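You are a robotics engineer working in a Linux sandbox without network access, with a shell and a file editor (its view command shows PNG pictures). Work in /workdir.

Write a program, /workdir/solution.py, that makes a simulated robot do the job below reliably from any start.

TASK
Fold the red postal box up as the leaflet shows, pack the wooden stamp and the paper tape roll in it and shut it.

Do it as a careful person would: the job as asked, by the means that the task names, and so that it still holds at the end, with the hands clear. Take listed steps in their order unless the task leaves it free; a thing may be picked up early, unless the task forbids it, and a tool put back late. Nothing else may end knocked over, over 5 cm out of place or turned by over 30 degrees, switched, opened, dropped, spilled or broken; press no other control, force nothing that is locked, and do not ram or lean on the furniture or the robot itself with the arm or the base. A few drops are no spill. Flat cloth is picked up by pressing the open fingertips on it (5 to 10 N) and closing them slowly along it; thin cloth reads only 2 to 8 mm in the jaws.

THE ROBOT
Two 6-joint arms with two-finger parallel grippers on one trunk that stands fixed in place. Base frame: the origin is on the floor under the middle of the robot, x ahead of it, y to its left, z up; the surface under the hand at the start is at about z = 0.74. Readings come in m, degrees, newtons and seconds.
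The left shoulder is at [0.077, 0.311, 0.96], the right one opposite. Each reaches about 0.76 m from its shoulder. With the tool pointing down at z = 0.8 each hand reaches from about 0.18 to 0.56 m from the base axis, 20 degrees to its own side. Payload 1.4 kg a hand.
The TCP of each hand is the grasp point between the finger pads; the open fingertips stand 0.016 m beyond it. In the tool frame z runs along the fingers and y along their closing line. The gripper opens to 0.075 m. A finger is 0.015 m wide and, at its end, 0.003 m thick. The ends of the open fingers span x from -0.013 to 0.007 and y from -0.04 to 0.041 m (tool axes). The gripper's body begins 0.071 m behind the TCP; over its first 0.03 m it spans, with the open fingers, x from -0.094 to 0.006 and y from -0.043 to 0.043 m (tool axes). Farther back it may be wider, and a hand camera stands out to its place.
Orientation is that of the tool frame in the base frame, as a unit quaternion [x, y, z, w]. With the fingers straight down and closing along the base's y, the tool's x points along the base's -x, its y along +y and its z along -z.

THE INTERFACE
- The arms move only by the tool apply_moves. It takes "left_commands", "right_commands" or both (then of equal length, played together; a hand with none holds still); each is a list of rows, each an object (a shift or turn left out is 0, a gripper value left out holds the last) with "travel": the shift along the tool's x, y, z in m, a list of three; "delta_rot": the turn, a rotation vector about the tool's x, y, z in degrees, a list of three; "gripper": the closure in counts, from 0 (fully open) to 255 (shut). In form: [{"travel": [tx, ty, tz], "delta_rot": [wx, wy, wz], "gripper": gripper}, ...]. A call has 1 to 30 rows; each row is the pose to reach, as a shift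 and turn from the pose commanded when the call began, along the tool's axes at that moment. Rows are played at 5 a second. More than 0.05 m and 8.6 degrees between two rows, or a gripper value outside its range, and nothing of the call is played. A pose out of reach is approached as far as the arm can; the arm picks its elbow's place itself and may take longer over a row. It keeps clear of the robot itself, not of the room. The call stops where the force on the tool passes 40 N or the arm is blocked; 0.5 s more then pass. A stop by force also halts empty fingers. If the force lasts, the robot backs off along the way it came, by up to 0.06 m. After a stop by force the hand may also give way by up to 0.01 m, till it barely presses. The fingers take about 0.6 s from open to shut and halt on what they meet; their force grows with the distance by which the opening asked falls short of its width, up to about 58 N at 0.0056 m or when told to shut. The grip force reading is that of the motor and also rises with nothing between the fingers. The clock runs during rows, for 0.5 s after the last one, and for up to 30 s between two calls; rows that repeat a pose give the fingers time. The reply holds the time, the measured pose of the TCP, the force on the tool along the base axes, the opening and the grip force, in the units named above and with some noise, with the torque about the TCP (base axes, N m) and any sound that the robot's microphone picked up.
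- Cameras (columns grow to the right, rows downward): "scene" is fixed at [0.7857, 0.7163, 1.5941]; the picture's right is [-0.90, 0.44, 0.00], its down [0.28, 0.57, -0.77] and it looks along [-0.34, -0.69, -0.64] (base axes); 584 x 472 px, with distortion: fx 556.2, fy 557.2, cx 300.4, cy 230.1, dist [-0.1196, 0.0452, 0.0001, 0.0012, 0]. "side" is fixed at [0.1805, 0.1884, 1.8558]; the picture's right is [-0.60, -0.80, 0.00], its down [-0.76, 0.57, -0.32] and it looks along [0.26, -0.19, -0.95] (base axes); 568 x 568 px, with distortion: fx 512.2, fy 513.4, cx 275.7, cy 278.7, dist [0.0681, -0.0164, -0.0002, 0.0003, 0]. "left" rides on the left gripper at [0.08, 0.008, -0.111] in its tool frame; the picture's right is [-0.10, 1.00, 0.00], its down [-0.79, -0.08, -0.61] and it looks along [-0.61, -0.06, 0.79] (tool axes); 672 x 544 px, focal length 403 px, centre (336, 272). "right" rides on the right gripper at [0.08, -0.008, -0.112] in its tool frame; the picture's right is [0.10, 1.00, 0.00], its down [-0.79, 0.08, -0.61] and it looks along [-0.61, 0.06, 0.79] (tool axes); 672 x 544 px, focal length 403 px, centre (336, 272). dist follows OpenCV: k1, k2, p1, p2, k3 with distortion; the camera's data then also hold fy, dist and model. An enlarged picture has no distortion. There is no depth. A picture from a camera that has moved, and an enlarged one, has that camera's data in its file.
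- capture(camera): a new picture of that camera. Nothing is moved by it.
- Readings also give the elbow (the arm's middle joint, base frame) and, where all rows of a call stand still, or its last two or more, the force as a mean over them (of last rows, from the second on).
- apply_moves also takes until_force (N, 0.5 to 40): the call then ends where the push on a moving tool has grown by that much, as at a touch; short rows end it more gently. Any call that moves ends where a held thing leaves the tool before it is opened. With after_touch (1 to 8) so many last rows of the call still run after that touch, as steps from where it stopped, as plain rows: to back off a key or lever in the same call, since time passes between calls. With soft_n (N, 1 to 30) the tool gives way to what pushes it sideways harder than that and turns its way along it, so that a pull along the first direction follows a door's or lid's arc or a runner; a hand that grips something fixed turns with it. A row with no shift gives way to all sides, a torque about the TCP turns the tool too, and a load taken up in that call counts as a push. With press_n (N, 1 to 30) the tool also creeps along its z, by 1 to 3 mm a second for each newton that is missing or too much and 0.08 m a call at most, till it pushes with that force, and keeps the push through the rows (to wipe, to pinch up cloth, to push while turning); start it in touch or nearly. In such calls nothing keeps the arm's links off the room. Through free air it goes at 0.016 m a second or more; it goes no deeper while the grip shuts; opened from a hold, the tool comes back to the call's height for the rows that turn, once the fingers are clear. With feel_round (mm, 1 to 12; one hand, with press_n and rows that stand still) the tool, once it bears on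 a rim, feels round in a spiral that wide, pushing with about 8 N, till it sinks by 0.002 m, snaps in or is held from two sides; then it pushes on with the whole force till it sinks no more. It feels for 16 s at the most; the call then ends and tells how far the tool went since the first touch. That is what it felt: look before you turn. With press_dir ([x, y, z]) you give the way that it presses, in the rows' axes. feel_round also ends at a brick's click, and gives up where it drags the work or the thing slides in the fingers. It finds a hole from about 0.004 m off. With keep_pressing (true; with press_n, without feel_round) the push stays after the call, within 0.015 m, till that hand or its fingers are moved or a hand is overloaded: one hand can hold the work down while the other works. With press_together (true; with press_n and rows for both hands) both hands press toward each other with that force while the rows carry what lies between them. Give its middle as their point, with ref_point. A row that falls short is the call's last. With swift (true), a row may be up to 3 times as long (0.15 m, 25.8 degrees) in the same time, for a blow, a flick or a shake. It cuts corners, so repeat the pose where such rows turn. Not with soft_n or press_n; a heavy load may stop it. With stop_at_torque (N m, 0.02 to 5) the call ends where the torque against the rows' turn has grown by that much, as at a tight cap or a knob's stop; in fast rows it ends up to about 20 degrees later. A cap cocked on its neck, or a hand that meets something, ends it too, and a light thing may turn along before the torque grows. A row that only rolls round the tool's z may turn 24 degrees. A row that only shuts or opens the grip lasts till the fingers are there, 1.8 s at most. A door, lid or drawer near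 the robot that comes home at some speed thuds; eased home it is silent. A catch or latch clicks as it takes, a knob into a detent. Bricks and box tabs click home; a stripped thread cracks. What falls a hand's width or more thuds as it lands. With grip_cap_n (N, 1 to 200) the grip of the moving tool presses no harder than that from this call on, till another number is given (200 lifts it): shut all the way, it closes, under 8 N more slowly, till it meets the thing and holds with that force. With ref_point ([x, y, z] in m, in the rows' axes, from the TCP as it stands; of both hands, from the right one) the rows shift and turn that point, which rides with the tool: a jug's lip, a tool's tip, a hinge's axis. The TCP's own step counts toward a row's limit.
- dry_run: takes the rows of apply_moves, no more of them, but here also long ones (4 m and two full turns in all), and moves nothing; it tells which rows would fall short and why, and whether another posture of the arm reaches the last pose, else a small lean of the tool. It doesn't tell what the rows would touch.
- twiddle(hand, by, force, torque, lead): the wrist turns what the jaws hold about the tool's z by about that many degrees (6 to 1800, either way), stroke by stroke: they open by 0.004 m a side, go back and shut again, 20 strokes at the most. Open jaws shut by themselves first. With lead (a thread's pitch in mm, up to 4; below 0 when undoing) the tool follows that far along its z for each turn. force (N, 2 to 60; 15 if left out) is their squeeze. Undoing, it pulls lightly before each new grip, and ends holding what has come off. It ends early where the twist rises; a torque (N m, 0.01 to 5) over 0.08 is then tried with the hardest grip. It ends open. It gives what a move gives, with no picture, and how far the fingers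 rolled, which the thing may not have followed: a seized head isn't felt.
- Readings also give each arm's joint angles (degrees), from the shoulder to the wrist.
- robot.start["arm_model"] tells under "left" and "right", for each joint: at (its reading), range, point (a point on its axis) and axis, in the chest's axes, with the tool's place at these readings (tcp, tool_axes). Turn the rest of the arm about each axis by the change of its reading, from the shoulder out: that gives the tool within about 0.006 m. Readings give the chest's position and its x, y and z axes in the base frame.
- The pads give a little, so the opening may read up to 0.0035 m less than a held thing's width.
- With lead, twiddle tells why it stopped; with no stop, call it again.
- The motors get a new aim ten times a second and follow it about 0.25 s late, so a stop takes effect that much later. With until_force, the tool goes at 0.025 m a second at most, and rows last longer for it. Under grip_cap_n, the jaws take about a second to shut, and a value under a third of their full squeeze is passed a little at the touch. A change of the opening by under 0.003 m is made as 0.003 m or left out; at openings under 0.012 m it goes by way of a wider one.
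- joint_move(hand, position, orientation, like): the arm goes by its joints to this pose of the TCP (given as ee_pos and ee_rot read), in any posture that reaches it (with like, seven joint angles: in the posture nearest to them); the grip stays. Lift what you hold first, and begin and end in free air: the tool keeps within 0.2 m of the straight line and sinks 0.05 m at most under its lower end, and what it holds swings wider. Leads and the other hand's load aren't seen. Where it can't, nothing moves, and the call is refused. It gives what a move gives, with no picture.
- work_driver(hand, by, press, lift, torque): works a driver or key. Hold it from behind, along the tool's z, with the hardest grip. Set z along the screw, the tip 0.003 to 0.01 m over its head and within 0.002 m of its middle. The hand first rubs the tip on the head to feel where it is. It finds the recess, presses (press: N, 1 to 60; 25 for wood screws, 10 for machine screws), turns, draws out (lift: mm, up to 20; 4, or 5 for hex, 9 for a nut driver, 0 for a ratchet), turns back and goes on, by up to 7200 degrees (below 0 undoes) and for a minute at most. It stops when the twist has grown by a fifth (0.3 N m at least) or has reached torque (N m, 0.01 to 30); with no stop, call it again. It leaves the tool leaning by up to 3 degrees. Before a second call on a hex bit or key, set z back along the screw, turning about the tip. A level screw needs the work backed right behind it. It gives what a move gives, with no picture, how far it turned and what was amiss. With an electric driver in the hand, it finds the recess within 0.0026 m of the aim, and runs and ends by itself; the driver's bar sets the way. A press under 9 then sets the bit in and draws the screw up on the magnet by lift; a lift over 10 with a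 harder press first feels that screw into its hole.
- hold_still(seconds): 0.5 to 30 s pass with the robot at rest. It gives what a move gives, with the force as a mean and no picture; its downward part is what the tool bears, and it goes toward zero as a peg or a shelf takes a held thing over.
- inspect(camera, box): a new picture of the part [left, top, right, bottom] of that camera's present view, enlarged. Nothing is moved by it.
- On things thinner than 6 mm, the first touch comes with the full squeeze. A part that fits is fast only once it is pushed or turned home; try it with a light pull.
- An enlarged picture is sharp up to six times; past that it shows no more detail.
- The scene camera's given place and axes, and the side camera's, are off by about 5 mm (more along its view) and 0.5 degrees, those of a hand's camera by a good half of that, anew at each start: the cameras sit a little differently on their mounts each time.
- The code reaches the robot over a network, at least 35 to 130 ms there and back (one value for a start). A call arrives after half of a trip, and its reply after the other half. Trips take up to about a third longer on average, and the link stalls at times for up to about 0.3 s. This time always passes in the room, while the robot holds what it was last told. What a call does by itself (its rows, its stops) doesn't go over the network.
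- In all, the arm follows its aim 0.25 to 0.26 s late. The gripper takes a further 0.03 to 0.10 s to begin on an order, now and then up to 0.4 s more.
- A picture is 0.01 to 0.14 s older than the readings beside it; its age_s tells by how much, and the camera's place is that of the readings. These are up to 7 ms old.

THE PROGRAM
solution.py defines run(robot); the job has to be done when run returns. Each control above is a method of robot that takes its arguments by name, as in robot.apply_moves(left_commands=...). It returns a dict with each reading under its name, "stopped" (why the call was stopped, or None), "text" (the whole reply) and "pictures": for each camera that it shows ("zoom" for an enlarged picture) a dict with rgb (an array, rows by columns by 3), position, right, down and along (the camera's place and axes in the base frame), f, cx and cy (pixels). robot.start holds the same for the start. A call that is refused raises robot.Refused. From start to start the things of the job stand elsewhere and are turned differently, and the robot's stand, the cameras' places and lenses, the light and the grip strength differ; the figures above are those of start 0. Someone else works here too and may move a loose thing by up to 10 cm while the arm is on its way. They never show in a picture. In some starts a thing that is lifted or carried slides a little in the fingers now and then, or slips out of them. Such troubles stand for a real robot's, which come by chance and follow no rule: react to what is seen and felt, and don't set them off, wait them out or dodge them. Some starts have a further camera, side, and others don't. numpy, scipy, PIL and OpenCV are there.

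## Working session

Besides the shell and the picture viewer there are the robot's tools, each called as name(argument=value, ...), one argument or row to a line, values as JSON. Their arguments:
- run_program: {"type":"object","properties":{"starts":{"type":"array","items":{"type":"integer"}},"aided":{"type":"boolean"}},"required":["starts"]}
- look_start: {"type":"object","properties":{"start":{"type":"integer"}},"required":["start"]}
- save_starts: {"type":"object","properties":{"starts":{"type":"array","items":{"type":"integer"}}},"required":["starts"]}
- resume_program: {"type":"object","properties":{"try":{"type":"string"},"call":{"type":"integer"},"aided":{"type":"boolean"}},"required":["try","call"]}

Start 0 reads:
clock: 0.0
left_ee_pos: [0.339, 0.51, 0.9546]
left_ee_rot: [-0.002, 1.0, 0.014, 0.0]
left_contact_force: [-0.2, 0.0, 0.2]
left_wrist_torque: [0.05, -0.02, 0.0]
left_opening: 0.075
left_grip_force: 0.1
left_joint angles: [-32.5, 24.5, 0.0, 80.5, 74.1, 91.3, -32.2]
left_elbow: [0.1691, 0.3701, 1.2]
right_ee_pos: [0.3414, -0.1983, 0.9779]
right_ee_rot: [-0.001, 1.0, 0.007, 0.003]
right_contact_force: [0.2, 0.0, 0.3]
right_wrist_torque: [-0.01, -0.02, -0.01]
right_opening: 0.075
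right_grip_force: 0.0
right_joint angles: [17.0, 14.5, 0.0, 88.6, 76.3, 89.3, 16.9]
right_elbow: [0.142, -0.2751, 1.2161]
chest position: [-0.0002, -0.0002, 0.9601]
chest axes: [[1.0, 0.0, 0.0], [0.0, 1.0, 0.0], [0.0, 0.0, 1.0]]
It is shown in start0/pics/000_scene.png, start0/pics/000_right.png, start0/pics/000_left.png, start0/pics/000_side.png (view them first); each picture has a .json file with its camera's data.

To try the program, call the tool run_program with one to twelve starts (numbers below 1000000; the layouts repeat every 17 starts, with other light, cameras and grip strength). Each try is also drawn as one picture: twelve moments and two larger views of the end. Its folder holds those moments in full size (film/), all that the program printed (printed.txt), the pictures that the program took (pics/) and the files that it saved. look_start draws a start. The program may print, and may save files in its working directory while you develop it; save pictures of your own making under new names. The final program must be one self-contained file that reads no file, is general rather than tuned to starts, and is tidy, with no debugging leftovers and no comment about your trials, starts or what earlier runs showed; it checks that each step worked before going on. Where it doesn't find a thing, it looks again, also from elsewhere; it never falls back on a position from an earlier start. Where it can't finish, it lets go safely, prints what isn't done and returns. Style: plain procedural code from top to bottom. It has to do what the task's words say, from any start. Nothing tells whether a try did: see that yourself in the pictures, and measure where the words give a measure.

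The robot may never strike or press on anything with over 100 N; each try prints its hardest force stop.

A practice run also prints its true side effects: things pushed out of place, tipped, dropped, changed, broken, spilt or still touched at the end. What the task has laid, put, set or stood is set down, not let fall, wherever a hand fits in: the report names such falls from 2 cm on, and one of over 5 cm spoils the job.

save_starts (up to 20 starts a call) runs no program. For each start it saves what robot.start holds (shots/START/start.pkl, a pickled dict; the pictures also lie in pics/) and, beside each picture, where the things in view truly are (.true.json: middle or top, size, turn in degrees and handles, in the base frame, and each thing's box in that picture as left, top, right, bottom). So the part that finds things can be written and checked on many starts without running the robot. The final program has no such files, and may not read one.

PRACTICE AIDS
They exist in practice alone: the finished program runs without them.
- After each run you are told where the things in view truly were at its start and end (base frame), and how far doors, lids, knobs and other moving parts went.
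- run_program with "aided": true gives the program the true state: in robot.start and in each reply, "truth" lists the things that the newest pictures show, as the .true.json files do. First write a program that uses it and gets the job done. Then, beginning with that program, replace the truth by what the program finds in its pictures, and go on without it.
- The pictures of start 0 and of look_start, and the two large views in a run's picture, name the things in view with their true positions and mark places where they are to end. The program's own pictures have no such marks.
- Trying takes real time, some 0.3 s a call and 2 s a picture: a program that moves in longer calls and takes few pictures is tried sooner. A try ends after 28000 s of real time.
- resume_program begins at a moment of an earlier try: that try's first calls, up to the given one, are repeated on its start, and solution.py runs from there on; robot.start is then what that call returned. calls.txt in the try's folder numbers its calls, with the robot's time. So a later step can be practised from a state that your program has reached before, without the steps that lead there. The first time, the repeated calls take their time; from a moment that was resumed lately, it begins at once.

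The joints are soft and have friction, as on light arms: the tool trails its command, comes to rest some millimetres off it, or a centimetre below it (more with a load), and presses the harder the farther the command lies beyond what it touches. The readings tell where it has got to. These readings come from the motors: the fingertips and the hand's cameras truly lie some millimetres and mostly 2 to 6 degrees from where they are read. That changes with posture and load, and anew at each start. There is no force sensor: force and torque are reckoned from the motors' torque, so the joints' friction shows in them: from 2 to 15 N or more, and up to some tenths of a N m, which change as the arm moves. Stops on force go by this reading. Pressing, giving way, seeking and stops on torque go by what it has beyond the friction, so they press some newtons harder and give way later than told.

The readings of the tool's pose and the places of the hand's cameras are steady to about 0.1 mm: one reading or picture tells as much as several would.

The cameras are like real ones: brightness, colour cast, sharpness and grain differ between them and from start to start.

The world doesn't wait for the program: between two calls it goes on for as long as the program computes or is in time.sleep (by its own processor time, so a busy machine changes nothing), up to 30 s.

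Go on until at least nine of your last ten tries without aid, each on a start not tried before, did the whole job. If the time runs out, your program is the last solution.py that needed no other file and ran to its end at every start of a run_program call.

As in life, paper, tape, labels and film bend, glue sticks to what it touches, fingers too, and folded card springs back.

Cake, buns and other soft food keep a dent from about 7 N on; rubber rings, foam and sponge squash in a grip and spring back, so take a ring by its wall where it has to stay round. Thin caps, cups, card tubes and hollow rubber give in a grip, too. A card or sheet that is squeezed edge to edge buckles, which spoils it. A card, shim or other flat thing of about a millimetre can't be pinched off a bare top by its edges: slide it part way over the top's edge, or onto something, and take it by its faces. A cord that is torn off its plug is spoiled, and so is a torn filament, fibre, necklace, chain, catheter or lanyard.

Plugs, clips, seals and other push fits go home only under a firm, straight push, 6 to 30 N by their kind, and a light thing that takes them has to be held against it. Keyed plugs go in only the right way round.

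```bash
cd /workdir; ls -laR . | head -50; cat start0/pics/*.json; nproc; free -g; python3 -c "import cv2, scipy, numpy; print(cv2.__version__, scipy.__version__, numpy.__version__)"; pip list 2>/dev/null
```

```text
.:
total 16
drwxr-xr-x  4 agent agent 4096 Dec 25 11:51 .
drwxr-xr-x 22 root  root  4096 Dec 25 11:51 ..
drwxr-xr-x  2 agent agent 4096 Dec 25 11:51 pics
drwxr-xr-x  3 agent agent 4096 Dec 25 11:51 start0

./pics:
total 8
drwxr-xr-x 2 agent agent 4096 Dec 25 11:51 .
drwxr-xr-x 4 agent agent 4096 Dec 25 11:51 ..

./start0:
total 12
drwxr-xr-x 3 agent agent 4096 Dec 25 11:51 .
drwxr-xr-x 4 agent agent 4096 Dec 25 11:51 ..
drwxr-xr-x 2 agent agent 4096 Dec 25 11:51 pics

./start0/pics:
total 1860
drwxr-xr-x 2 agent agent   4096 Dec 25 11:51 .
drwxr-xr-x 3 agent agent   4096 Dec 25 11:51 ..
-rw-r--r-- 1 agent agent    199 Jan  1  1970 000_left.json
-rw-r--r-- 1 agent agent 486609 Jan  1  1970 000_left.png
-rw-r--r-- 1 agent agent    199 Jan  1  1970 000_right.json
-rw-r--r-- 1 agent agent 528491 Jan  1  1970 000_right.png
-rw-r--r-- 1 agent agent    276 Jan  1  1970 000_scene.json
-rw-r--r-- 1 agent agent 382055 Jan  1  1970 000_scene.png
-rw-r--r-- 1 agent agent    278 Jan  1  1970 000_side.json
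-rw-r--r-- 1 agent agent 474048 Jan  1  1970 000_side.png
{"position": [0.2593, 0.5148, 1.0669], "right": [0.0924, 0.9953, 0.0277], "down": [0.7872, -0.0901, 0.6101], "along": [0.6098, -0.0346, -0.7919], "f": 402.6, "cx": 336.0, "cy": 272.0, "age_s": 0.053}{"position": [0.2611, -0.2084, 1.0893], "right": [-0.0999, 0.9949, 0.0127], "down": [0.7831, 0.0707, 0.6179], "along": [0.6139, 0.0717, -0.7862], "f": 402.6, "cx": 336.0, "cy": 272.0, "age_s": 0.021}{"position": [0.7857, 0.7163, 1.5941], "right": [-0.8993, 0.4374, 0.0], "down": [0.2784, 0.5723, -0.7714], "along": [-0.3374, -0.6937, -0.6364], "f": 556.2, "cx": 300.4, "cy": 230.1, "fy": 557.2, "dist": [-0.1196, 0.0452, 0.0001, 0.0012, 0], "model": "radial", "age_s": 0.068}{"position": [0.1805, 0.1884, 1.8558], "right": [-0.5995, -0.8004, 0.0], "down": [-0.7585, 0.5681, -0.3193], "along": [0.2555, -0.1914, -0.9477], "f": 512.2, "cx": 275.7, "cy": 278.7, "fy": 513.4, "dist": [0.0681, -0.0164, -0.0002, 0.0003, 0], "model": "radial", "age_s": 0.077}2
               total        used        free      shared  buff/cache   available
Mem:               3           0           3           0           0           3
Swap:              0           0           0
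4.12.0 1.16.1 2.3.5
```

View /workdir/start0/pics/000_scene.png

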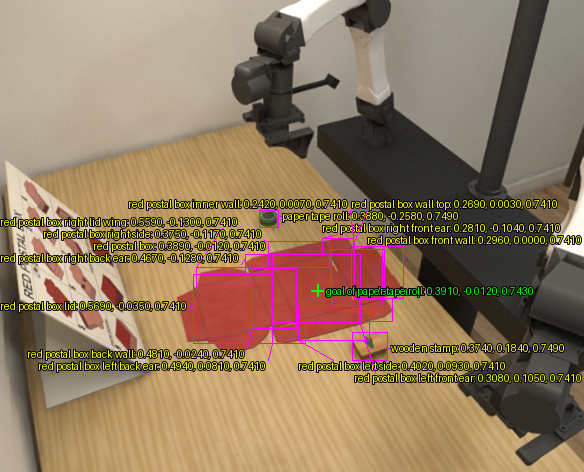

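View /workdir/start0/pics/000_side.png

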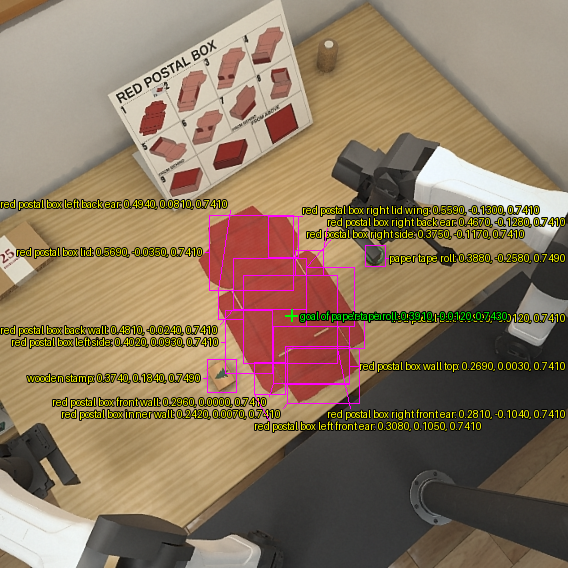

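View /workdir/start0/pics/000_left.png

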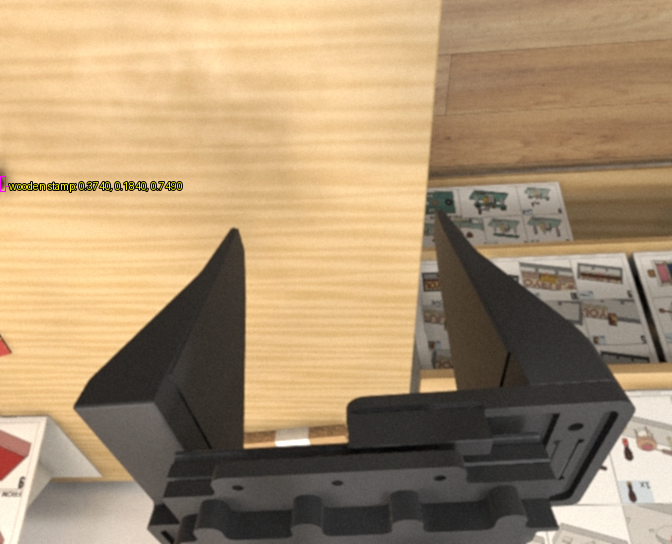

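View /workdir/start0/pics/000_right.png

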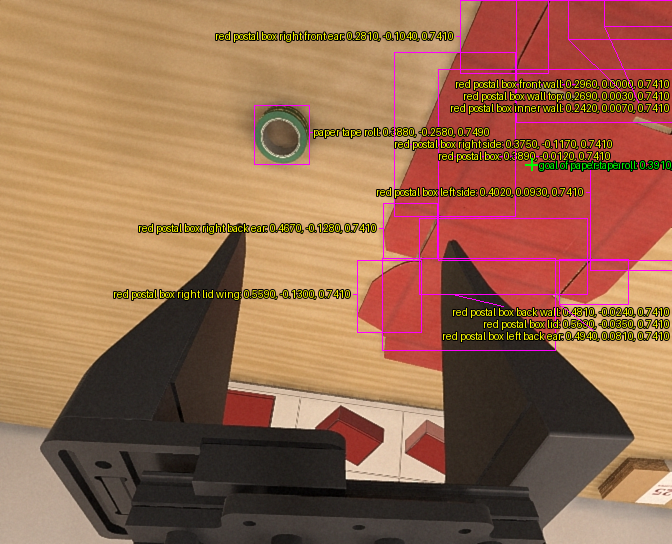

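save_starts(
  starts=[0,1,2,3,4,5,6,7,8,9,10,11,12,13,14,15,16],
)

```text
shots/0: start.pkl, pics/000_scene.true.json, pics/000_right.true.json, pics/000_left.true.json, pics/000_side.true.json
shots/1: start.pkl, pics/000_scene.true.json, pics/000_right.true.json, pics/000_left.true.json, pics/000_side.true.json
shots/2: start.pkl, pics/000_scene.true.json, pics/000_right.true.json, pics/000_left.true.json, pics/000_side.true.json
shots/3: start.pkl, pics/000_scene.true.json, pics/000_right.true.json, pics/000_left.true.json, pics/000_side.true.json
shots/4: start.pkl, pics/000_scene.true.json, pics/000_right.true.json, pics/000_left.true.json, pics/000_side.true.json
shots/5: start.pkl, pics/000_scene.true.json, pics/000_right.true.json, pics/000_left.true.json, pics/000_side.true.json
shots/6: start.pkl, pics/000_scene.true.json, pics/000_right.true.json, pics/000_left.true.json, pics/000_side.true.json
shots/7: start.pkl, pics/000_scene.true.json, pics/000_right.true.json, pics/000_left.true.json, pics/000_side.true.json
shots/8: start.pkl, pics/000_scene.true.json, pics/000_right.true.json, pics/000_left.true.json, pics/000_side.true.json
shots/9: start.pkl, pics/000_scene.true.json, pics/000_right.true.json, pics/000_left.true.json, pics/000_side.true.json
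shots/10: start.pkl, pics/000_scene.true.json, pics/000_right.true.json, pics/000_left.true.json, pics/000_side.true.json
shots/11: start.pkl, pics/000_scene.true.json, pics/000_right.true.json, pics/000_left.true.json, pics/000_side.true.json
shots/12: start.pkl, pics/000_scene.true.json, pics/000_right.true.json, pics/000_left.true.json, pics/000_side.true.json
shots/13: start.pkl, pics/000_scene.true.json, pics/000_right.true.json, pics/000_left.true.json, pics/000_side.true.json
shots/14: start.pkl, pics/000_scene.true.json, pics/000_right.true.json, pics/000_left.true.json, pics/000_side.true.json
shots/15: start.pkl, pics/000_scene.true.json, pics/000_right.true.json, pics/000_left.true.json, pics/000_side.true.json
shots/16: start.pkl, pics/000_scene.true.json, pics/000_right.true.json, pics/000_left.true.json, pics/000_side.true.json
```

```bash
cd /workdir; ls -R shots | head -40; cat shots/0/pics/*scene*.true.json
```

```text
shots:
0
1
10
11
12
13
14
15
16
2
3
4
5
6
7
8
9

shots/0:
pics
start.pkl

shots/0/pics:
000_left.json
000_left.png
000_left.true.json
000_right.json
000_right.png
000_right.true.json
000_scene.json
000_scene.png
000_scene.true.json
000_side.json
000_side.png
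000_side.true.json

shots/1:
pics
start.pkl
{"time_s": 0.0, "things": [{"name": "red postal box", "centre": [0.389, -0.012, 0.741], "size": [0.163, 0.138, 0.003], "yaw": -97.0, "tilt": 0, "foot_top_z": [0.74, 0.743], "box": [272, 254, 360, 322]}, {"name": "wooden stamp", "centre": [0.374, 0.184, 0.749], "size": [0.054, 0.042, 0.018], "yaw": -5.0, "tilt": 0, "foot_top_z": [0.74, 0.758], "box": [352, 332, 387, 360]}, {"name": "red postal box inside", "top": [0.391, -0.012, 0.743], "size": [0.136, 0.101], "yaw": -97.0}, {"name": "paper tape roll", "centre": [0.388, -0.258, 0.749], "size": [0.044, 0.044, 0.018], "yaw": 84.0, "tilt": 0, "foot_top_z": [0.74, 0.758], "box": [259, 210, 278, 227]}, {"name": "red postal box right side", "centre": [0.375, -0.117, 0.741], "moves": "turns", "axis": [-0.99, 0.13, 0.0], "pivot": [0.378, -0.093, 0.741], "now": -0.0, "shut_open": [90.0, 0.0], "box": [268, 241, 329, 267]}, {"name": "red postal box right front ear", "centre": [0.281, -0.104, 0.741], "handles": [[0.259, -0.097, 0.741]], "moves": "turns", "axis": [0.13, 0.99, 0.0], "pivot": [0.31, -0.109, 0.741], "now": -0.0, "shut_open": [90.0, 0.0], "box": [322, 238, 353, 254]}, {"name": "red postal box right back ear", "centre": [0.467, -0.128, 0.741], "handles": [[0.488, -0.127, 0.741]], "moves": "turns", "axis": [-0.13, -0.99, 0.0], "pivot": [0.44, -0.126, 0.741], "now": 0.0, "shut_open": [90.0, 0.0], "box": [245, 254, 273, 273]}, {"name": "red postal box front wall", "centre": [0.296, 0.0, 0.741], "moves": "turns", "axis": [0.13, 0.99, 0.0], "pivot": [0.32, -0.003, 0.741], "now": -0.0, "shut_open": [90.0, 0.0], "box": [331, 249, 382, 305]}, {"name": "red postal box wall top", "centre": [0.269, 0.003, 0.741], "moves": "turns", "axis": [0.13, 0.99, 0.0], "pivot": [0.273, 0.003, 0.741], "now":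 -0.0, "shut_open": [90.0, 0.0], "box": [351, 249, 384, 299]}, {"name": "red postal box back wall", "centre": [0.481, -0.024, 0.741], "moves": "turns", "axis": [-0.13, -0.99, 0.0], "pivot": [0.457, -0.021, 0.741], "now": -0.0, "shut_open": [90.0, 0.0], "box": [251, 268, 296, 328]}, {"name": "red postal box right lid wing", "centre": [0.559, -0.13, 0.741], "handles": [[0.569, -0.145, 0.741]], "moves": "turns", "axis": [-0.99, 0.13, 0.0], "pivot": [0.559, -0.111, 0.741], "now": 0.0, "shut_open": [90.0, 0.0], "box": [196, 267, 249, 287]}, {"name": "red postal box inner wall", "centre": [0.242, 0.007, 0.741], "handles": [[0.227, 0.009, 0.741]], "moves": "turns", "axis": [0.13, 0.99, 0.0], "pivot": [0.266, 0.004, 0.741], "now": 0.0, "shut_open": [90.0, 0.0], "box": [354, 246, 403, 298]}, {"name": "red postal box lid", "centre": [0.569, -0.035, 0.741], "moves": "turns", "axis": [-0.13, -0.99, 0.0], "pivot": [0.505, -0.027, 0.741], "now": 0.0, "shut_open": [90.0, 0.0], "box": [193, 274, 272, 343]}, {"name": "red postal box left side", "centre": [0.402, 0.093, 0.741], "moves": "turns", "axis": [0.99, -0.13, 0.0], "pivot": [0.399, 0.069, 0.741], "now": -0.0, "shut_open": [90.0, 0.0], "box": [298, 305, 369, 340]}, {"name": "red postal box left front ear", "centre": [0.308, 0.105, 0.741], "handles": [[0.284, 0.098, 0.741]], "moves": "turns", "axis": [0.13, 0.99, 0.0], "pivot": [0.337, 0.102, 0.741], "now": -0.0, "shut_open": [90.0, 0.0], "box": [359, 298, 392, 321]}, {"name": "red postal box left back ear", "centre": [0.494, 0.081, 0.741], "handles": [[0.513, 0.069, 0.741]], "moves": "turns", "axis": [-0.13, -0.99, 0.0], "pivot": [0.468, 0.085, 0.741], "now": 0.0, "shut_open": [90.0, 0.0], "box": [272, 322, 305, 343]}]}
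```

```bash
cd /workdir; cat > show.py <<'E'
import json,sys,pickle,glob
for s in range(17):
    th={}
    for f in glob.glob(f'shots/{s}/pics/*.true.json'):
        for t in json.load(open(f))['things']:
            th[t['name']]=t
    print(s, sorted(x.split('_')[-1].split('.')[0] for x in glob.glob(f'shots/{s}/pics/*.png')), len(th))
    for n,t in th.items():
        if 'moves' not in t: print('   ',n,t.get('centre',t.get('top')),t['size'],t['yaw'])
d=pickle.load(open('shots/0/start.pkl','rb'))
for k,v in d.items():
    if k!='pictures': print(k,v)
th={}
for f in glob.glob(f'shots/0/pics/*.true.json'):
    for t in json.load(open(f))['things']:
        th[t['name']]=t
for t in th.values(): print(t)
E
python3 show.py
```

```text
0 ['left', 'right', 'scene', 'side'] 16
    red postal box [0.389, -0.012, 0.741] [0.163, 0.138, 0.003] -97.0
    wooden stamp [0.374, 0.184, 0.749] [0.054, 0.042, 0.018] -5.0
    red postal box inside [0.391, -0.012, 0.743] [0.136, 0.101] -97.0
    paper tape roll [0.388, -0.258, 0.749] [0.044, 0.044, 0.018] 84.0
1 ['left', 'right', 'scene', 'side'] 16
    red postal box [0.317, -0.007, 0.741] [0.163, 0.138, 0.003] -92.0
    wooden stamp [0.302, 0.176, 0.749] [0.054, 0.042, 0.018] 2.0
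    red postal box inside [0.319, -0.008, 0.743] [0.136, 0.101] -92.0
    paper tape roll [0.316, -0.282, 0.749] [0.044, 0.044, 0.018] 126.0
2 ['left', 'right', 'scene', 'side'] 16
    red postal box [0.414, 0.011, 0.741] [0.163, 0.138, 0.003] -77.0
    wooden stamp [0.42, 0.211, 0.749] [0.054, 0.042, 0.018] -16.0
    red postal box inside [0.416, 0.012, 0.743] [0.136, 0.101] -77.0
    paper tape roll [0.343, -0.265, 0.749] [0.044, 0.044, 0.018] 68.0
3 ['left', 'right', 'scene', 'side'] 16
    red postal box [0.332, 0.022, 0.741] [0.163, 0.138, 0.003] -101.0
    wooden stamp [0.303, 0.279, 0.749] [0.054, 0.042, 0.018] 3.0
    red postal box inside [0.334, 0.021, 0.743] [0.136, 0.101] -101.0
    paper tape roll [0.363, -0.186, 0.749] [0.044, 0.044, 0.018] 117.0
4 ['left', 'right', 'scene', 'side'] 16
    red postal box [0.45, -0.014, 0.741] [0.163, 0.138, 0.003] -72.0
    wooden stamp [0.509, 0.265, 0.749] [0.054, 0.042, 0.018] 17.0
    red postal box inside [0.452, -0.014, 0.743] [0.136, 0.101] -72.0
    paper tape roll [0.497, -0.227, 0.749] [0.044, 0.044, 0.018] 88.0
5 ['left', 'right', 'scene', 'side'] 16
    red postal box [0.375, -0.004, 0.741] [0.163, 0.138, 0.003] -80.0
    wooden stamp [0.376, 0.194, 0.749] [0.054, 0.042, 0.018] -7.0
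    red postal box inside [0.376, -0.004, 0.743] [0.136, 0.101] -80.0
    paper tape roll [0.403, -0.221, 0.749] [0.044, 0.044, 0.018] 83.0
6 ['left', 'right', 'scene', 'side'] 16
    red postal box [0.399, -0.035, 0.741] [0.163, 0.138, 0.003] -74.0
    wooden stamp [0.409, 0.202, 0.749] [0.054, 0.042, 0.018] -27.0
    red postal box inside [0.4, -0.035, 0.743] [0.136, 0.101] -74.0
    paper tape roll [0.395, -0.272, 0.749] [0.044, 0.044, 0.018] 82.0
7 ['left', 'right', 'scene', 'side'] 16
    red postal box [0.345, -0.131, 0.741] [0.163, 0.138, 0.003] -74.0
    wooden stamp [0.348, 0.16, 0.749] [0.054, 0.042, 0.018] 21.0
    red postal box inside [0.347, -0.131, 0.743] [0.136, 0.101] -74.0
    paper tape roll [0.344, -0.333, 0.749] [0.044, 0.044, 0.018] 90.0
8 ['left', 'right', 'scene', 'side'] 16
    red postal box [0.364, -0.018, 0.741] [0.163, 0.138, 0.003] -103.0
    wooden stamp [0.376, 0.206, 0.749] [0.054, 0.042, 0.018] -4.0
    red postal box inside [0.366, -0.018, 0.743] [0.136, 0.101] -103.0
    paper tape roll [0.413, -0.249, 0.749] [0.044, 0.044, 0.018] 94.0
9 ['left', 'right', 'scene', 'side'] 5
    red postal box [0.446, -0.043, 0.741] [0.163, 0.138, 0.003] -103.0
    wooden stamp [0.469, 0.207, 0.749] [0.054, 0.042, 0.018] -33.0
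    red postal box inside [0.447, -0.043, 0.743] [0.136, 0.101] -103.0
    paper tape roll [0.451, -0.231, 0.749] [0.044, 0.044, 0.018] 103.0
10 ['left', 'right', 'scene', 'side'] 16
    red postal box [0.394, 0.025, 0.741] [0.163, 0.138, 0.003] -73.0
    wooden stamp [0.403, 0.278, 0.749] [0.054, 0.042, 0.018] 21.0
    red postal box inside [0.396, 0.025, 0.743] [0.136, 0.101] -73.0
    paper tape roll [0.442, -0.165, 0.749] [0.044, 0.044, 0.018] 117.0
11 ['left', 'right', 'scene', 'side'] 16
    red postal box [0.365, -0.066, 0.741] [0.163, 0.138, 0.003] -98.0
    wooden stamp [0.341, 0.121, 0.749] [0.054, 0.042, 0.018] 8.0
    red postal box inside [0.367, -0.066, 0.743] [0.136, 0.101] -98.0
    paper tape roll [0.344, -0.369, 0.749] [0.044, 0.044, 0.018] 75.0
12 ['left', 'right', 'scene', 'side'] 16
    red postal box [0.376, -0.19, 0.741] [0.163, 0.138, 0.003] -80.0
    wooden stamp [0.394, 0.104, 0.749] [0.054, 0.042, 0.018] -7.0
    red postal box inside [0.378, -0.19, 0.743] [0.136, 0.101] -80.0
    paper tape roll [0.38, -0.372, 0.749] [0.044, 0.044, 0.018] 86.0
13 ['left', 'right', 'scene', 'side'] 4
    red postal box [0.439, 0.011, 0.741] [0.163, 0.138, 0.003] -97.0
    wooden stamp [0.509, 0.242, 0.749] [0.054, 0.042, 0.018] 15.0
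    red postal box inside [0.441, 0.011, 0.743] [0.136, 0.101] -97.0
    paper tape roll [0.52, -0.21, 0.749] [0.044, 0.044, 0.018] 89.0
14 ['left', 'right', 'scene', 'side'] 16
    red postal box [0.296, 0.003, 0.741] [0.163, 0.138, 0.003] -89.0
    wooden stamp [0.328, 0.205, 0.749] [0.054, 0.042, 0.018] 24.0
    red postal box inside [0.298, 0.003, 0.743] [0.136, 0.101] -89.0
    paper tape roll [0.352, -0.279, 0.749] [0.044, 0.044, 0.018] 60.0
15 ['left', 'right', 'scene', 'side'] 16
    red postal box [0.456, -0.052, 0.741] [0.163, 0.138, 0.003] -69.0
    wooden stamp [0.41, 0.122, 0.749] [0.054, 0.042, 0.018] 22.0
    red postal box inside [0.457, -0.051, 0.743] [0.136, 0.101] -69.0
    paper tape roll [0.394, -0.327, 0.749] [0.044, 0.044, 0.018] 122.0
16 ['left', 'right', 'scene', 'side'] 16
    red postal box [0.377, -0.122, 0.741] [0.163, 0.138, 0.003] -127.0
    wooden stamp [0.347, 0.123, 0.749] [0.054, 0.042, 0.018] 2.0
    red postal box inside [0.379, -0.123, 0.743] [0.136, 0.101] -127.0
    paper tape roll [0.34, -0.365, 0.749] [0.044, 0.044, 0.018] 88.0
stopped None
text clock: 0.0
left_ee_pos: [0.339, 0.51, 0.9546]
left_ee_rot: [-0.002, 1.0, 0.014, 0.0]
left_contact_force: [-0.2, 0.0, 0.2]
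left_wrist_torque: [0.05, -0.02, 0.0]
left_opening: 0.075
left_grip_force: 0.1
left_joint angles: [-32.5, 24.5, 0.0, 80.5, 74.1, 91.3, -32.2]
left_elbow: [0.1691, 0.3701, 1.2]
right_ee_pos: [0.3414, -0.1983, 0.9779]
right_ee_rot: [-0.001, 1.0, 0.007, 0.003]
right_contact_force: [0.2, 0.0, 0.3]
right_wrist_torque: [-0.01, -0.02, -0.01]
right_opening: 0.075
right_grip_force: 0.0
right_joint angles: [17.0, 14.5, 0.0, 88.6, 76.3, 89.3, 16.9]
right_elbow: [0.142, -0.2751, 1.2161]
chest position: [-0.0002, -0.0002, 0.9601]
chest axes: [[1.0, 0.0, 0.0], [0.0, 1.0, 0.0], [0.0, 0.0, 1.0]]
clock 0.0
left_ee_pos [0.339, 0.51, 0.9546]
left_ee_rot [-0.002, 1.0, 0.014, 0.0]
left_contact_force [-0.2, 0.0, 0.2]
left_wrist_torque [0.05, -0.02, 0.0]
left_opening 0.075
left_grip_force 0.1
left_joint angles [-32.5, 24.5, 0.0, 80.5, 74.1, 91.3, -32.2]
left_elbow [0.1691, 0.3701, 1.2]
right_ee_pos [0.3414, -0.1983, 0.9779]
right_ee_rot [-0.001, 1.0, 0.007, 0.003]
right_contact_force [0.2, 0.0, 0.3]
right_wrist_torque [-0.01, -0.02, -0.01]
right_opening 0.075
right_grip_force 0.0
right_joint angles [17.0, 14.5, 0.0, 88.6, 76.3, 89.3, 16.9]
right_elbow [0.142, -0.2751, 1.2161]
chest position [-0.0002, -0.0002, 0.9601]
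chest axes [[1.0, 0.0, 0.0], [0.0, 1.0, 0.0], [0.0, 0.0, 1.0]]
arm_model {'left': {'at': [-32.48, 24.5, 0.0, 80.47, 74.14, 91.35, -32.25], 'range': [[-148.0, 173.0], [-88.0, 118.0], [0.0, 0.0], [2.0, 175.0], [-88.0, 88.0], [2.0, 178.0], [-118.0, 118.0]], 'point': [[0.06, 0.3, -0.0409], [0.0769, 0.3107, 0.0], [0.0769, 0.3107, 0.0], [0.1692, 0.3695, 0.2402], [0.382, 0.505, 0.2349], [0.4162, 0.5268, 0.1616], [0.3829, 0.5066, 0.1256]], 'axis': [[0.0, 0.0, -1.0], [-0.537, 0.8436, 0.0], [0.0, 0.0, 0.0], [-0.537, 0.8436, 0.0], [-0.537, 0.8436, 0.0], [0.8435, 0.537, 0.0156], [-0.0005, -0.0282, 0.9996]], 'slides': [False, False, False, False, False, False, False], 'tcp': [0.339, 0.5101, -0.0053], 'tool_axes': [[-1.0, -0.0043, -0.0006], [-0.0043, 0.9996, 0.0282], [0.0005, 0.0282, -0.9996]]}, 'right': {'at': [17.01, 14.53, 0.0, 88.57, 76.32, 89.33, 16.94], 'range': [[-148.0, 173.0], [-88.0, 118.0], [0.0, 0.0], [2.0, 175.0], [-88.0, 88.0], [2.0, 178.0], [-118.0, 118.0]], 'point': [[0.06, -0.3, -0.0409], [0.0791, -0.2941, 0.0], [0.0791, -0.2941, 0.0], [0.1425, -0.2747, 0.2556], [0.3837, -0.2009, 0.2584], [0.4221, -0.1892, 0.1848], [0.3846, -0.2003, 0.1491]], 'axis': [[0.0, 0.0, 1.0], [-0.2926, 0.9562, 0.0], [0.0, 0.0, 0.0], [-0.2926, 0.9562, 0.0], [-0.2926, 0.9562, 0.0], [-0.9562, -0.2926, -0.01], [0.0062, 0.014, -0.9999]], 'slides': [False, False, False, False, False, False, False], 'tcp': [0.3414, -0.1985, 0.0179], 'tool_axes': [[-1.0, -0.0013, -0.0062], [-0.0014, 0.9999, 0.014], [0.0062, 0.014, -0.9999]]}}
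{'name': 'red postal box', 'centre': [0.389, -0.012, 0.741], 'size': [0.163, 0.138, 0.003], 'yaw': -97.0, 'tilt': 0, 'foot_top_z': [0.74, 0.743]}
{'name': 'wooden stamp', 'centre': [0.374, 0.184, 0.749], 'size': [0.054, 0.042, 0.018], 'yaw': -5.0, 'tilt': 0, 'foot_top_z': [0.74, 0.758], 'box': [0, 176, 5, 191]}
{'name': 'red postal box inside', 'top': [0.391, -0.012, 0.743], 'size': [0.136, 0.101], 'yaw': -97.0}
{'name': 'paper tape roll', 'centre': [0.388, -0.258, 0.749], 'size': [0.044, 0.044, 0.018], 'yaw': 84.0, 'tilt': 0, 'foot_top_z': [0.74, 0.758]}
{'name': 'red postal box right side', 'centre': [0.375, -0.117, 0.741], 'moves': 'turns', 'axis': [-0.99, 0.13, 0.0], 'pivot': [0.378, -0.093, 0.741], 'now': -0.0, 'shut_open': [90.0, 0.0]}
{'name': 'red postal box right front ear', 'centre': [0.281, -0.104, 0.741], 'handles': [[0.259, -0.097, 0.741]], 'moves': 'turns', 'axis': [0.13, 0.99, 0.0], 'pivot': [0.31, -0.109, 0.741], 'now': -0.0, 'shut_open': [90.0, 0.0]}
{'name': 'red postal box right back ear', 'centre': [0.467, -0.128, 0.741], 'handles': [[0.488, -0.127, 0.741]], 'moves': 'turns', 'axis': [-0.13, -0.99, 0.0], 'pivot': [0.44, -0.126, 0.741], 'now': 0.0, 'shut_open': [90.0, 0.0]}
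{'name': 'red postal box front wall', 'centre': [0.296, 0.0, 0.741], 'moves': 'turns', 'axis': [0.13, 0.99, 0.0], 'pivot': [0.32, -0.003, 0.741], 'now': -0.0, 'shut_open': [90.0, 0.0]}
{'name': 'red postal box wall top', 'centre': [0.269, 0.003, 0.741], 'moves': 'turns', 'axis': [0.13, 0.99, 0.0], 'pivot': [0.273, 0.003, 0.741], 'now': -0.0, 'shut_open': [90.0, 0.0]}
{'name': 'red postal box back wall', 'centre': [0.481, -0.024, 0.741], 'moves': 'turns', 'axis': [-0.13, -0.99, 0.0], 'pivot': [0.457, -0.021, 0.741], 'now': -0.0, 'shut_open': [90.0, 0.0]}
{'name': 'red postal box right lid wing', 'centre': [0.559, -0.13, 0.741], 'handles': [[0.569, -0.145, 0.741]], 'moves': 'turns', 'axis': [-0.99, 0.13, 0.0], 'pivot': [0.559, -0.111, 0.741], 'now': 0.0, 'shut_open': [90.0, 0.0]}
{'name': 'red postal box inner wall', 'centre': [0.242, 0.007, 0.741], 'handles': [[0.227, 0.009, 0.741]], 'moves': 'turns', 'axis': [0.13, 0.99, 0.0], 'pivot': [0.266, 0.004, 0.741], 'now': 0.0, 'shut_open': [90.0, 0.0]}
{'name': 'red postal box lid', 'centre': [0.569, -0.035, 0.741], 'moves': 'turns', 'axis': [-0.13, -0.99, 0.0], 'pivot': [0.505, -0.027, 0.741], 'now': 0.0, 'shut_open': [90.0, 0.0]}
{'name': 'red postal box left side', 'centre': [0.402, 0.093, 0.741], 'moves': 'turns', 'axis': [0.99, -0.13, 0.0], 'pivot': [0.399, 0.069, 0.741], 'now': -0.0, 'shut_open': [90.0, 0.0]}
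{'name': 'red postal box left front ear', 'centre': [0.308, 0.105, 0.741], 'handles': [[0.284, 0.098, 0.741]], 'moves': 'turns', 'axis': [0.13, 0.99, 0.0], 'pivot': [0.337, 0.102, 0.741], 'now': -0.0, 'shut_open': [90.0, 0.0]}
{'name': 'red postal box left back ear', 'centre': [0.494, 0.081, 0.741], 'handles': [[0.513, 0.069, 0.741]], 'moves': 'turns', 'axis': [-0.13, -0.99, 0.0], 'pivot': [0.468, 0.085, 0.741], 'now': 0.0, 'shut_open': [90.0, 0.0]}
```

```bash
cd /workdir; cat > solution.py <<'E'
import numpy as np
def run(robot):
    r=robot.inspect(camera="side", box=[100,0,320,220])
    print(r["text"])
    r=robot.inspect(camera="side", box=[110,60,210,160])
    r=robot.inspect(camera="side", box=[180,20,280,120])
    r=robot.inspect(camera="side", box=[215,10,315,110])
    r=robot.inspect(camera="side", box=[130,110,230,210])
    r=robot.inspect(camera="side", box=[210,70,310,170])
    r=robot.inspect(camera="side", box=[170,190,390,410])
    r=robot.inspect(camera="scene", box=[170,200,410,380])
E
```

```text
(no output)
```

run_program(
  starts=[0],
)

```text
start 0: the program ran to its end; ended at 1 s after 8 calls; force stops 0; side effects: none; picture: runs/002_start0/film.png
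truly, at the start (base frame, m): red postal box middle [0.389, -0.012, 0.741], turned -97.0 degrees; wooden stamp middle [0.374, 0.184, 0.749], turned -5.0 degrees; red postal box inside top [0.391, -0.012, 0.743], turned -97.0 degrees; paper tape roll middle [0.388, -0.258, 0.749], turned 84.0 degrees; red postal box right side middle [0.375, -0.117, 0.741], turned to -0.0 degrees (shut 90.0, open 0.0); red postal box right front ear middle [0.281, -0.104, 0.741], turned to -0.0 degrees (shut 90.0, open 0.0); red postal box right back ear middle [0.467, -0.128, 0.741], turned to 0.0 degrees (shut 90.0, open 0.0); red postal box front wall middle [0.296, 0.0, 0.741], turned to -0.0 degrees (shut 90.0, open 0.0); red postal box wall top middle [0.269, 0.003, 0.741], turned to -0.0 degrees (shut 90.0, open 0.0); red postal box back wall middle [0.481, -0.024, 0.741], turned to -0.0 degrees (shut 90.0, open 0.0); red postal box right lid wing middle [0.559, -0.13, 0.741], turned to 0.0 degrees (shut 90.0, open 0.0); red postal box inner wall middle [0.242, 0.007, 0.741], turned to 0.0 degrees (shut 90.0, open 0.0); red postal box lid middle [0.569, -0.035, 0.741], turned to 0.0 degrees (shut 90.0, open 0.0); red postal box left side middle [0.402, 0.093, 0.741], turned to -0.0 degrees (shut 90.0, open 0.0); red postal box left front ear middle [0.308, 0.105, 0.741], turned to -0.0 degrees (shut 90.0, open 0.0); red postal box left back ear middle [0.494, 0.081, 0.741], turned to 0.0 degrees (shut 90.0, open 0.0)
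truly, at the end (base frame, m): red postal box middle [0.389, -0.012, 0.741], turned -97.0 degrees; wooden stamp middle [0.374, 0.184, 0.749], turned -5.0 degrees; red postal box inside top [0.391, -0.012, 0.743], turned -97.0 degrees; paper tape roll middle [0.388, -0.258, 0.749], turned 84.0 degrees; red postal box right side middle [0.375, -0.117, 0.741], turned to -0.0 degrees (shut 90.0, open 0.0); red postal box right front ear middle [0.281, -0.104, 0.741], turned to -0.0 degrees (shut 90.0, open 0.0); red postal box right back ear middle [0.467, -0.128, 0.741], turned to 0.0 degrees (shut 90.0, open 0.0); red postal box front wall middle [0.296, 0.0, 0.741], turned to -0.0 degrees (shut 90.0, open 0.0); red postal box wall top middle [0.269, 0.003, 0.741], turned to -0.0 degrees (shut 90.0, open 0.0); red postal box back wall middle [0.481, -0.024, 0.741], turned to -0.0 degrees (shut 90.0, open 0.0); red postal box right lid wing middle [0.559, -0.13, 0.741], turned to 0.0 degrees (shut 90.0, open 0.0); red postal box inner wall middle [0.242, 0.007, 0.741], turned to 0.0 degrees (shut 90.0, open 0.0); red postal box lid middle [0.569, -0.035, 0.741], turned to 0.0 degrees (shut 90.0, open 0.0); red postal box left side middle [0.402, 0.093, 0.741], turned to -0.0 degrees (shut 90.0, open 0.0); red postal box left front ear middle [0.308, 0.105, 0.741], turned to -0.0 degrees (shut 90.0, open 0.0); red postal box left back ear middle [0.494, 0.081, 0.741], turned to 0.0 degrees (shut 90.0, open 0.0)
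truly, parts that move: red postal box right side turns from 90 (shut) to 0 (open) degrees: -0 at the start, -0 to -0 on the way, -0 at the end; red postal box right front ear turns from 90 (shut) to 0 (open) degrees: -0 at the start, -0 to -0 on the way, -0 at the end; red postal box right back ear turns from 90 (shut) to 0 (open) degrees: 0 at the start, 0 to 0 on the way, 0 at the end; red postal box front wall turns from 90 (shut) to 0 (open) degrees: -0 at the start, -0 to -0 on the way, -0 at the end; red postal box wall top turns from 90 (shut) to 0 (open) degrees: -0 at the start, -0 to -0 on the way, -0 at the end; red postal box back wall turns from 90 (shut) to 0 (open) degrees: -0 at the start, -0 to -0 on the way, -0 at the end; red postal box right lid wing turns from 90 (shut) to 0 (open) degrees: 0 at the start, 0 to 0 on the way, 0 at the end; red postal box inner wall turns from 90 (shut) to 0 (open) degrees: 0 at the start, 0 to 0 on the way, 0 at the end
2.60 times; it has an f, cx and cy of its own
```

```bash
cd /workdir; ls -R runs/002_start0; cat runs/002_start0/calls.txt; cat runs/002_start0/printed.txt; python3 -c "
from PIL import Image
import glob
for f in sorted(glob.glob('runs/002_start0/pics/*.png')): print(f, Image.open(f).size)"
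```

```text
runs/002_start0:
calls.txt
film
film.png
pics
printed.txt
solution.py

runs/002_start0/film:
00_0s.png
01_0s.png
02_0s.png
03_0s.png
04_0s.png
05_0s.png
06_1s.png
07_1s.png
08_1s.png
09_1s.png
10_1s.png
11_1s.png

runs/002_start0/pics:
000_left.json
000_left.png
000_right.json
000_right.png
000_scene.json
000_scene.png
000_side.json
000_side.png
001_zoom.json
001_zoom.png
002_zoom.json
002_zoom.png
003_zoom.json
003_zoom.png
004_zoom.json
004_zoom.png
005_zoom.json
005_zoom.png
006_zoom.json
006_zoom.png
007_zoom.json
007_zoom.png
008_zoom.json
008_zoom.png
1 0.1 s inspect
2 0.2 s inspect
3 0.3 s inspect
4 0.4 s inspect
5 0.6 s inspect
6 0.7 s inspect
7 0.8 s inspect
8 0.8 s inspect
2.60 times; it has an f, cx and cy of its own
runs/002_start0/pics/000_left.png (672, 544)
runs/002_start0/pics/000_right.png (672, 544)
runs/002_start0/pics/000_scene.png (584, 472)
runs/002_start0/pics/000_side.png (568, 568)
runs/002_start0/pics/001_zoom.png (568, 568)
runs/002_start0/pics/002_zoom.png (568, 568)
runs/002_start0/pics/003_zoom.png (568, 568)
runs/002_start0/pics/004_zoom.png (568, 568)
runs/002_start0/pics/005_zoom.png (568, 568)
runs/002_start0/pics/006_zoom.png (568, 568)
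runs/002_start0/pics/007_zoom.png (568, 568)
runs/002_start0/pics/008_zoom.png (584, 475)
```

View /workdir/runs/002_start0/pics/001_zoom.png

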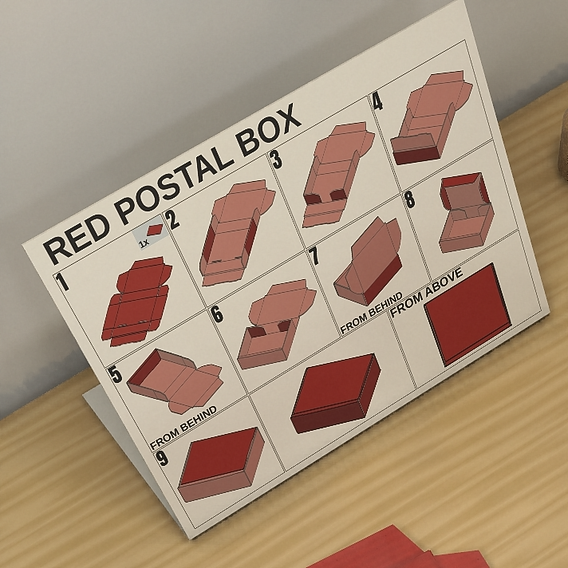

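View /workdir/runs/002_start0/pics/007_zoom.png

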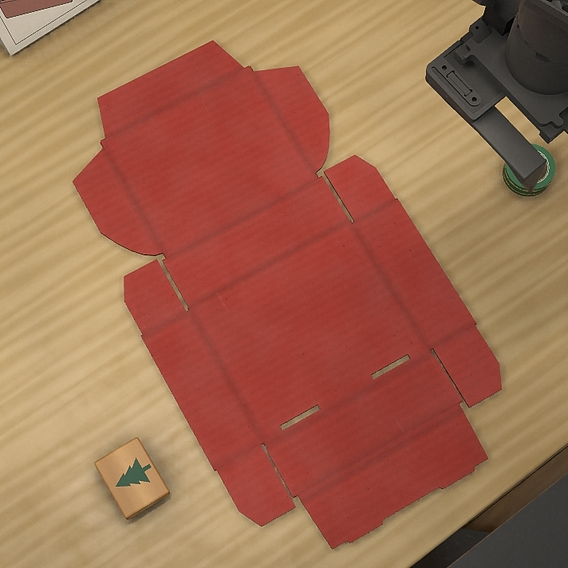

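View /workdir/runs/002_start0/pics/008_zoom.png

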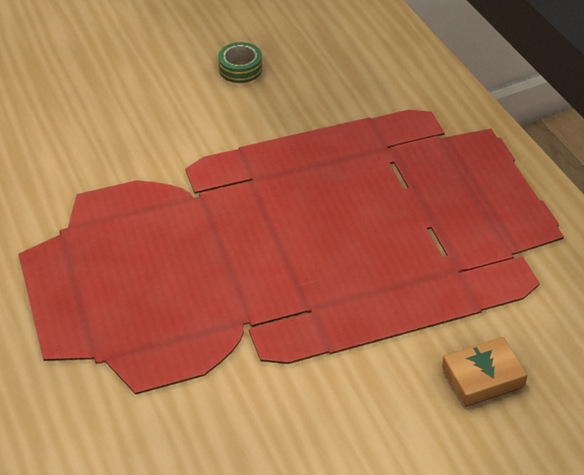

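```bash
cd /workdir; python3 -c "
from PIL import Image
ims=[Image.open(f'runs/002_start0/pics/00{i}_zoom.png').convert('RGB') for i in (2,3,4,5,6)]
W=Image.new('RGB',(568*3,568*2))
for i,m in enumerate(ims): W.paste(m,((i%3)*568,(i//3)*568))
W.save('pics/leaf.png')
ims=[Image.open(f'shots/{i}/pics/000_scene.png').convert('RGB') for i in range(17)]
print([m.size for m in ims])
W=Image.new('RGB',(400*5,330*4))
for i,m in enumerate(ims): 
    m.thumbnail((400,330)); W.paste(m,((i%5)*400,(i//5)*330))
W.save('pics/scenes.png')
ims=[Image.open(f'shots/{i}/pics/000_side.png').convert('RGB') for i in range(17)]
print([m.size for m in ims])
W=Image.new('RGB',(400*5,330*4))
for i,m in enumerate(ims): 
    m.thumbnail((400,330)); W.paste(m,((i%5)*400,(i//5)*330))
W.save('pics/sides.png')
"
```

```text
[(584, 472), (584, 472), (584, 472), (584, 472), (584, 472), (584, 472), (584, 472), (584, 472), (584, 472), (584, 472), (584, 472), (584, 472), (584, 472), (584, 472), (584, 472), (584, 472), (584, 472)]
[(568, 568), (568, 568), (568, 568), (568, 568), (568, 568), (568, 568), (568, 568), (568, 568), (568, 568), (568, 568), (568, 568), (568, 568), (568, 568), (568, 568), (568, 568), (568, 568), (568, 568)]
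```

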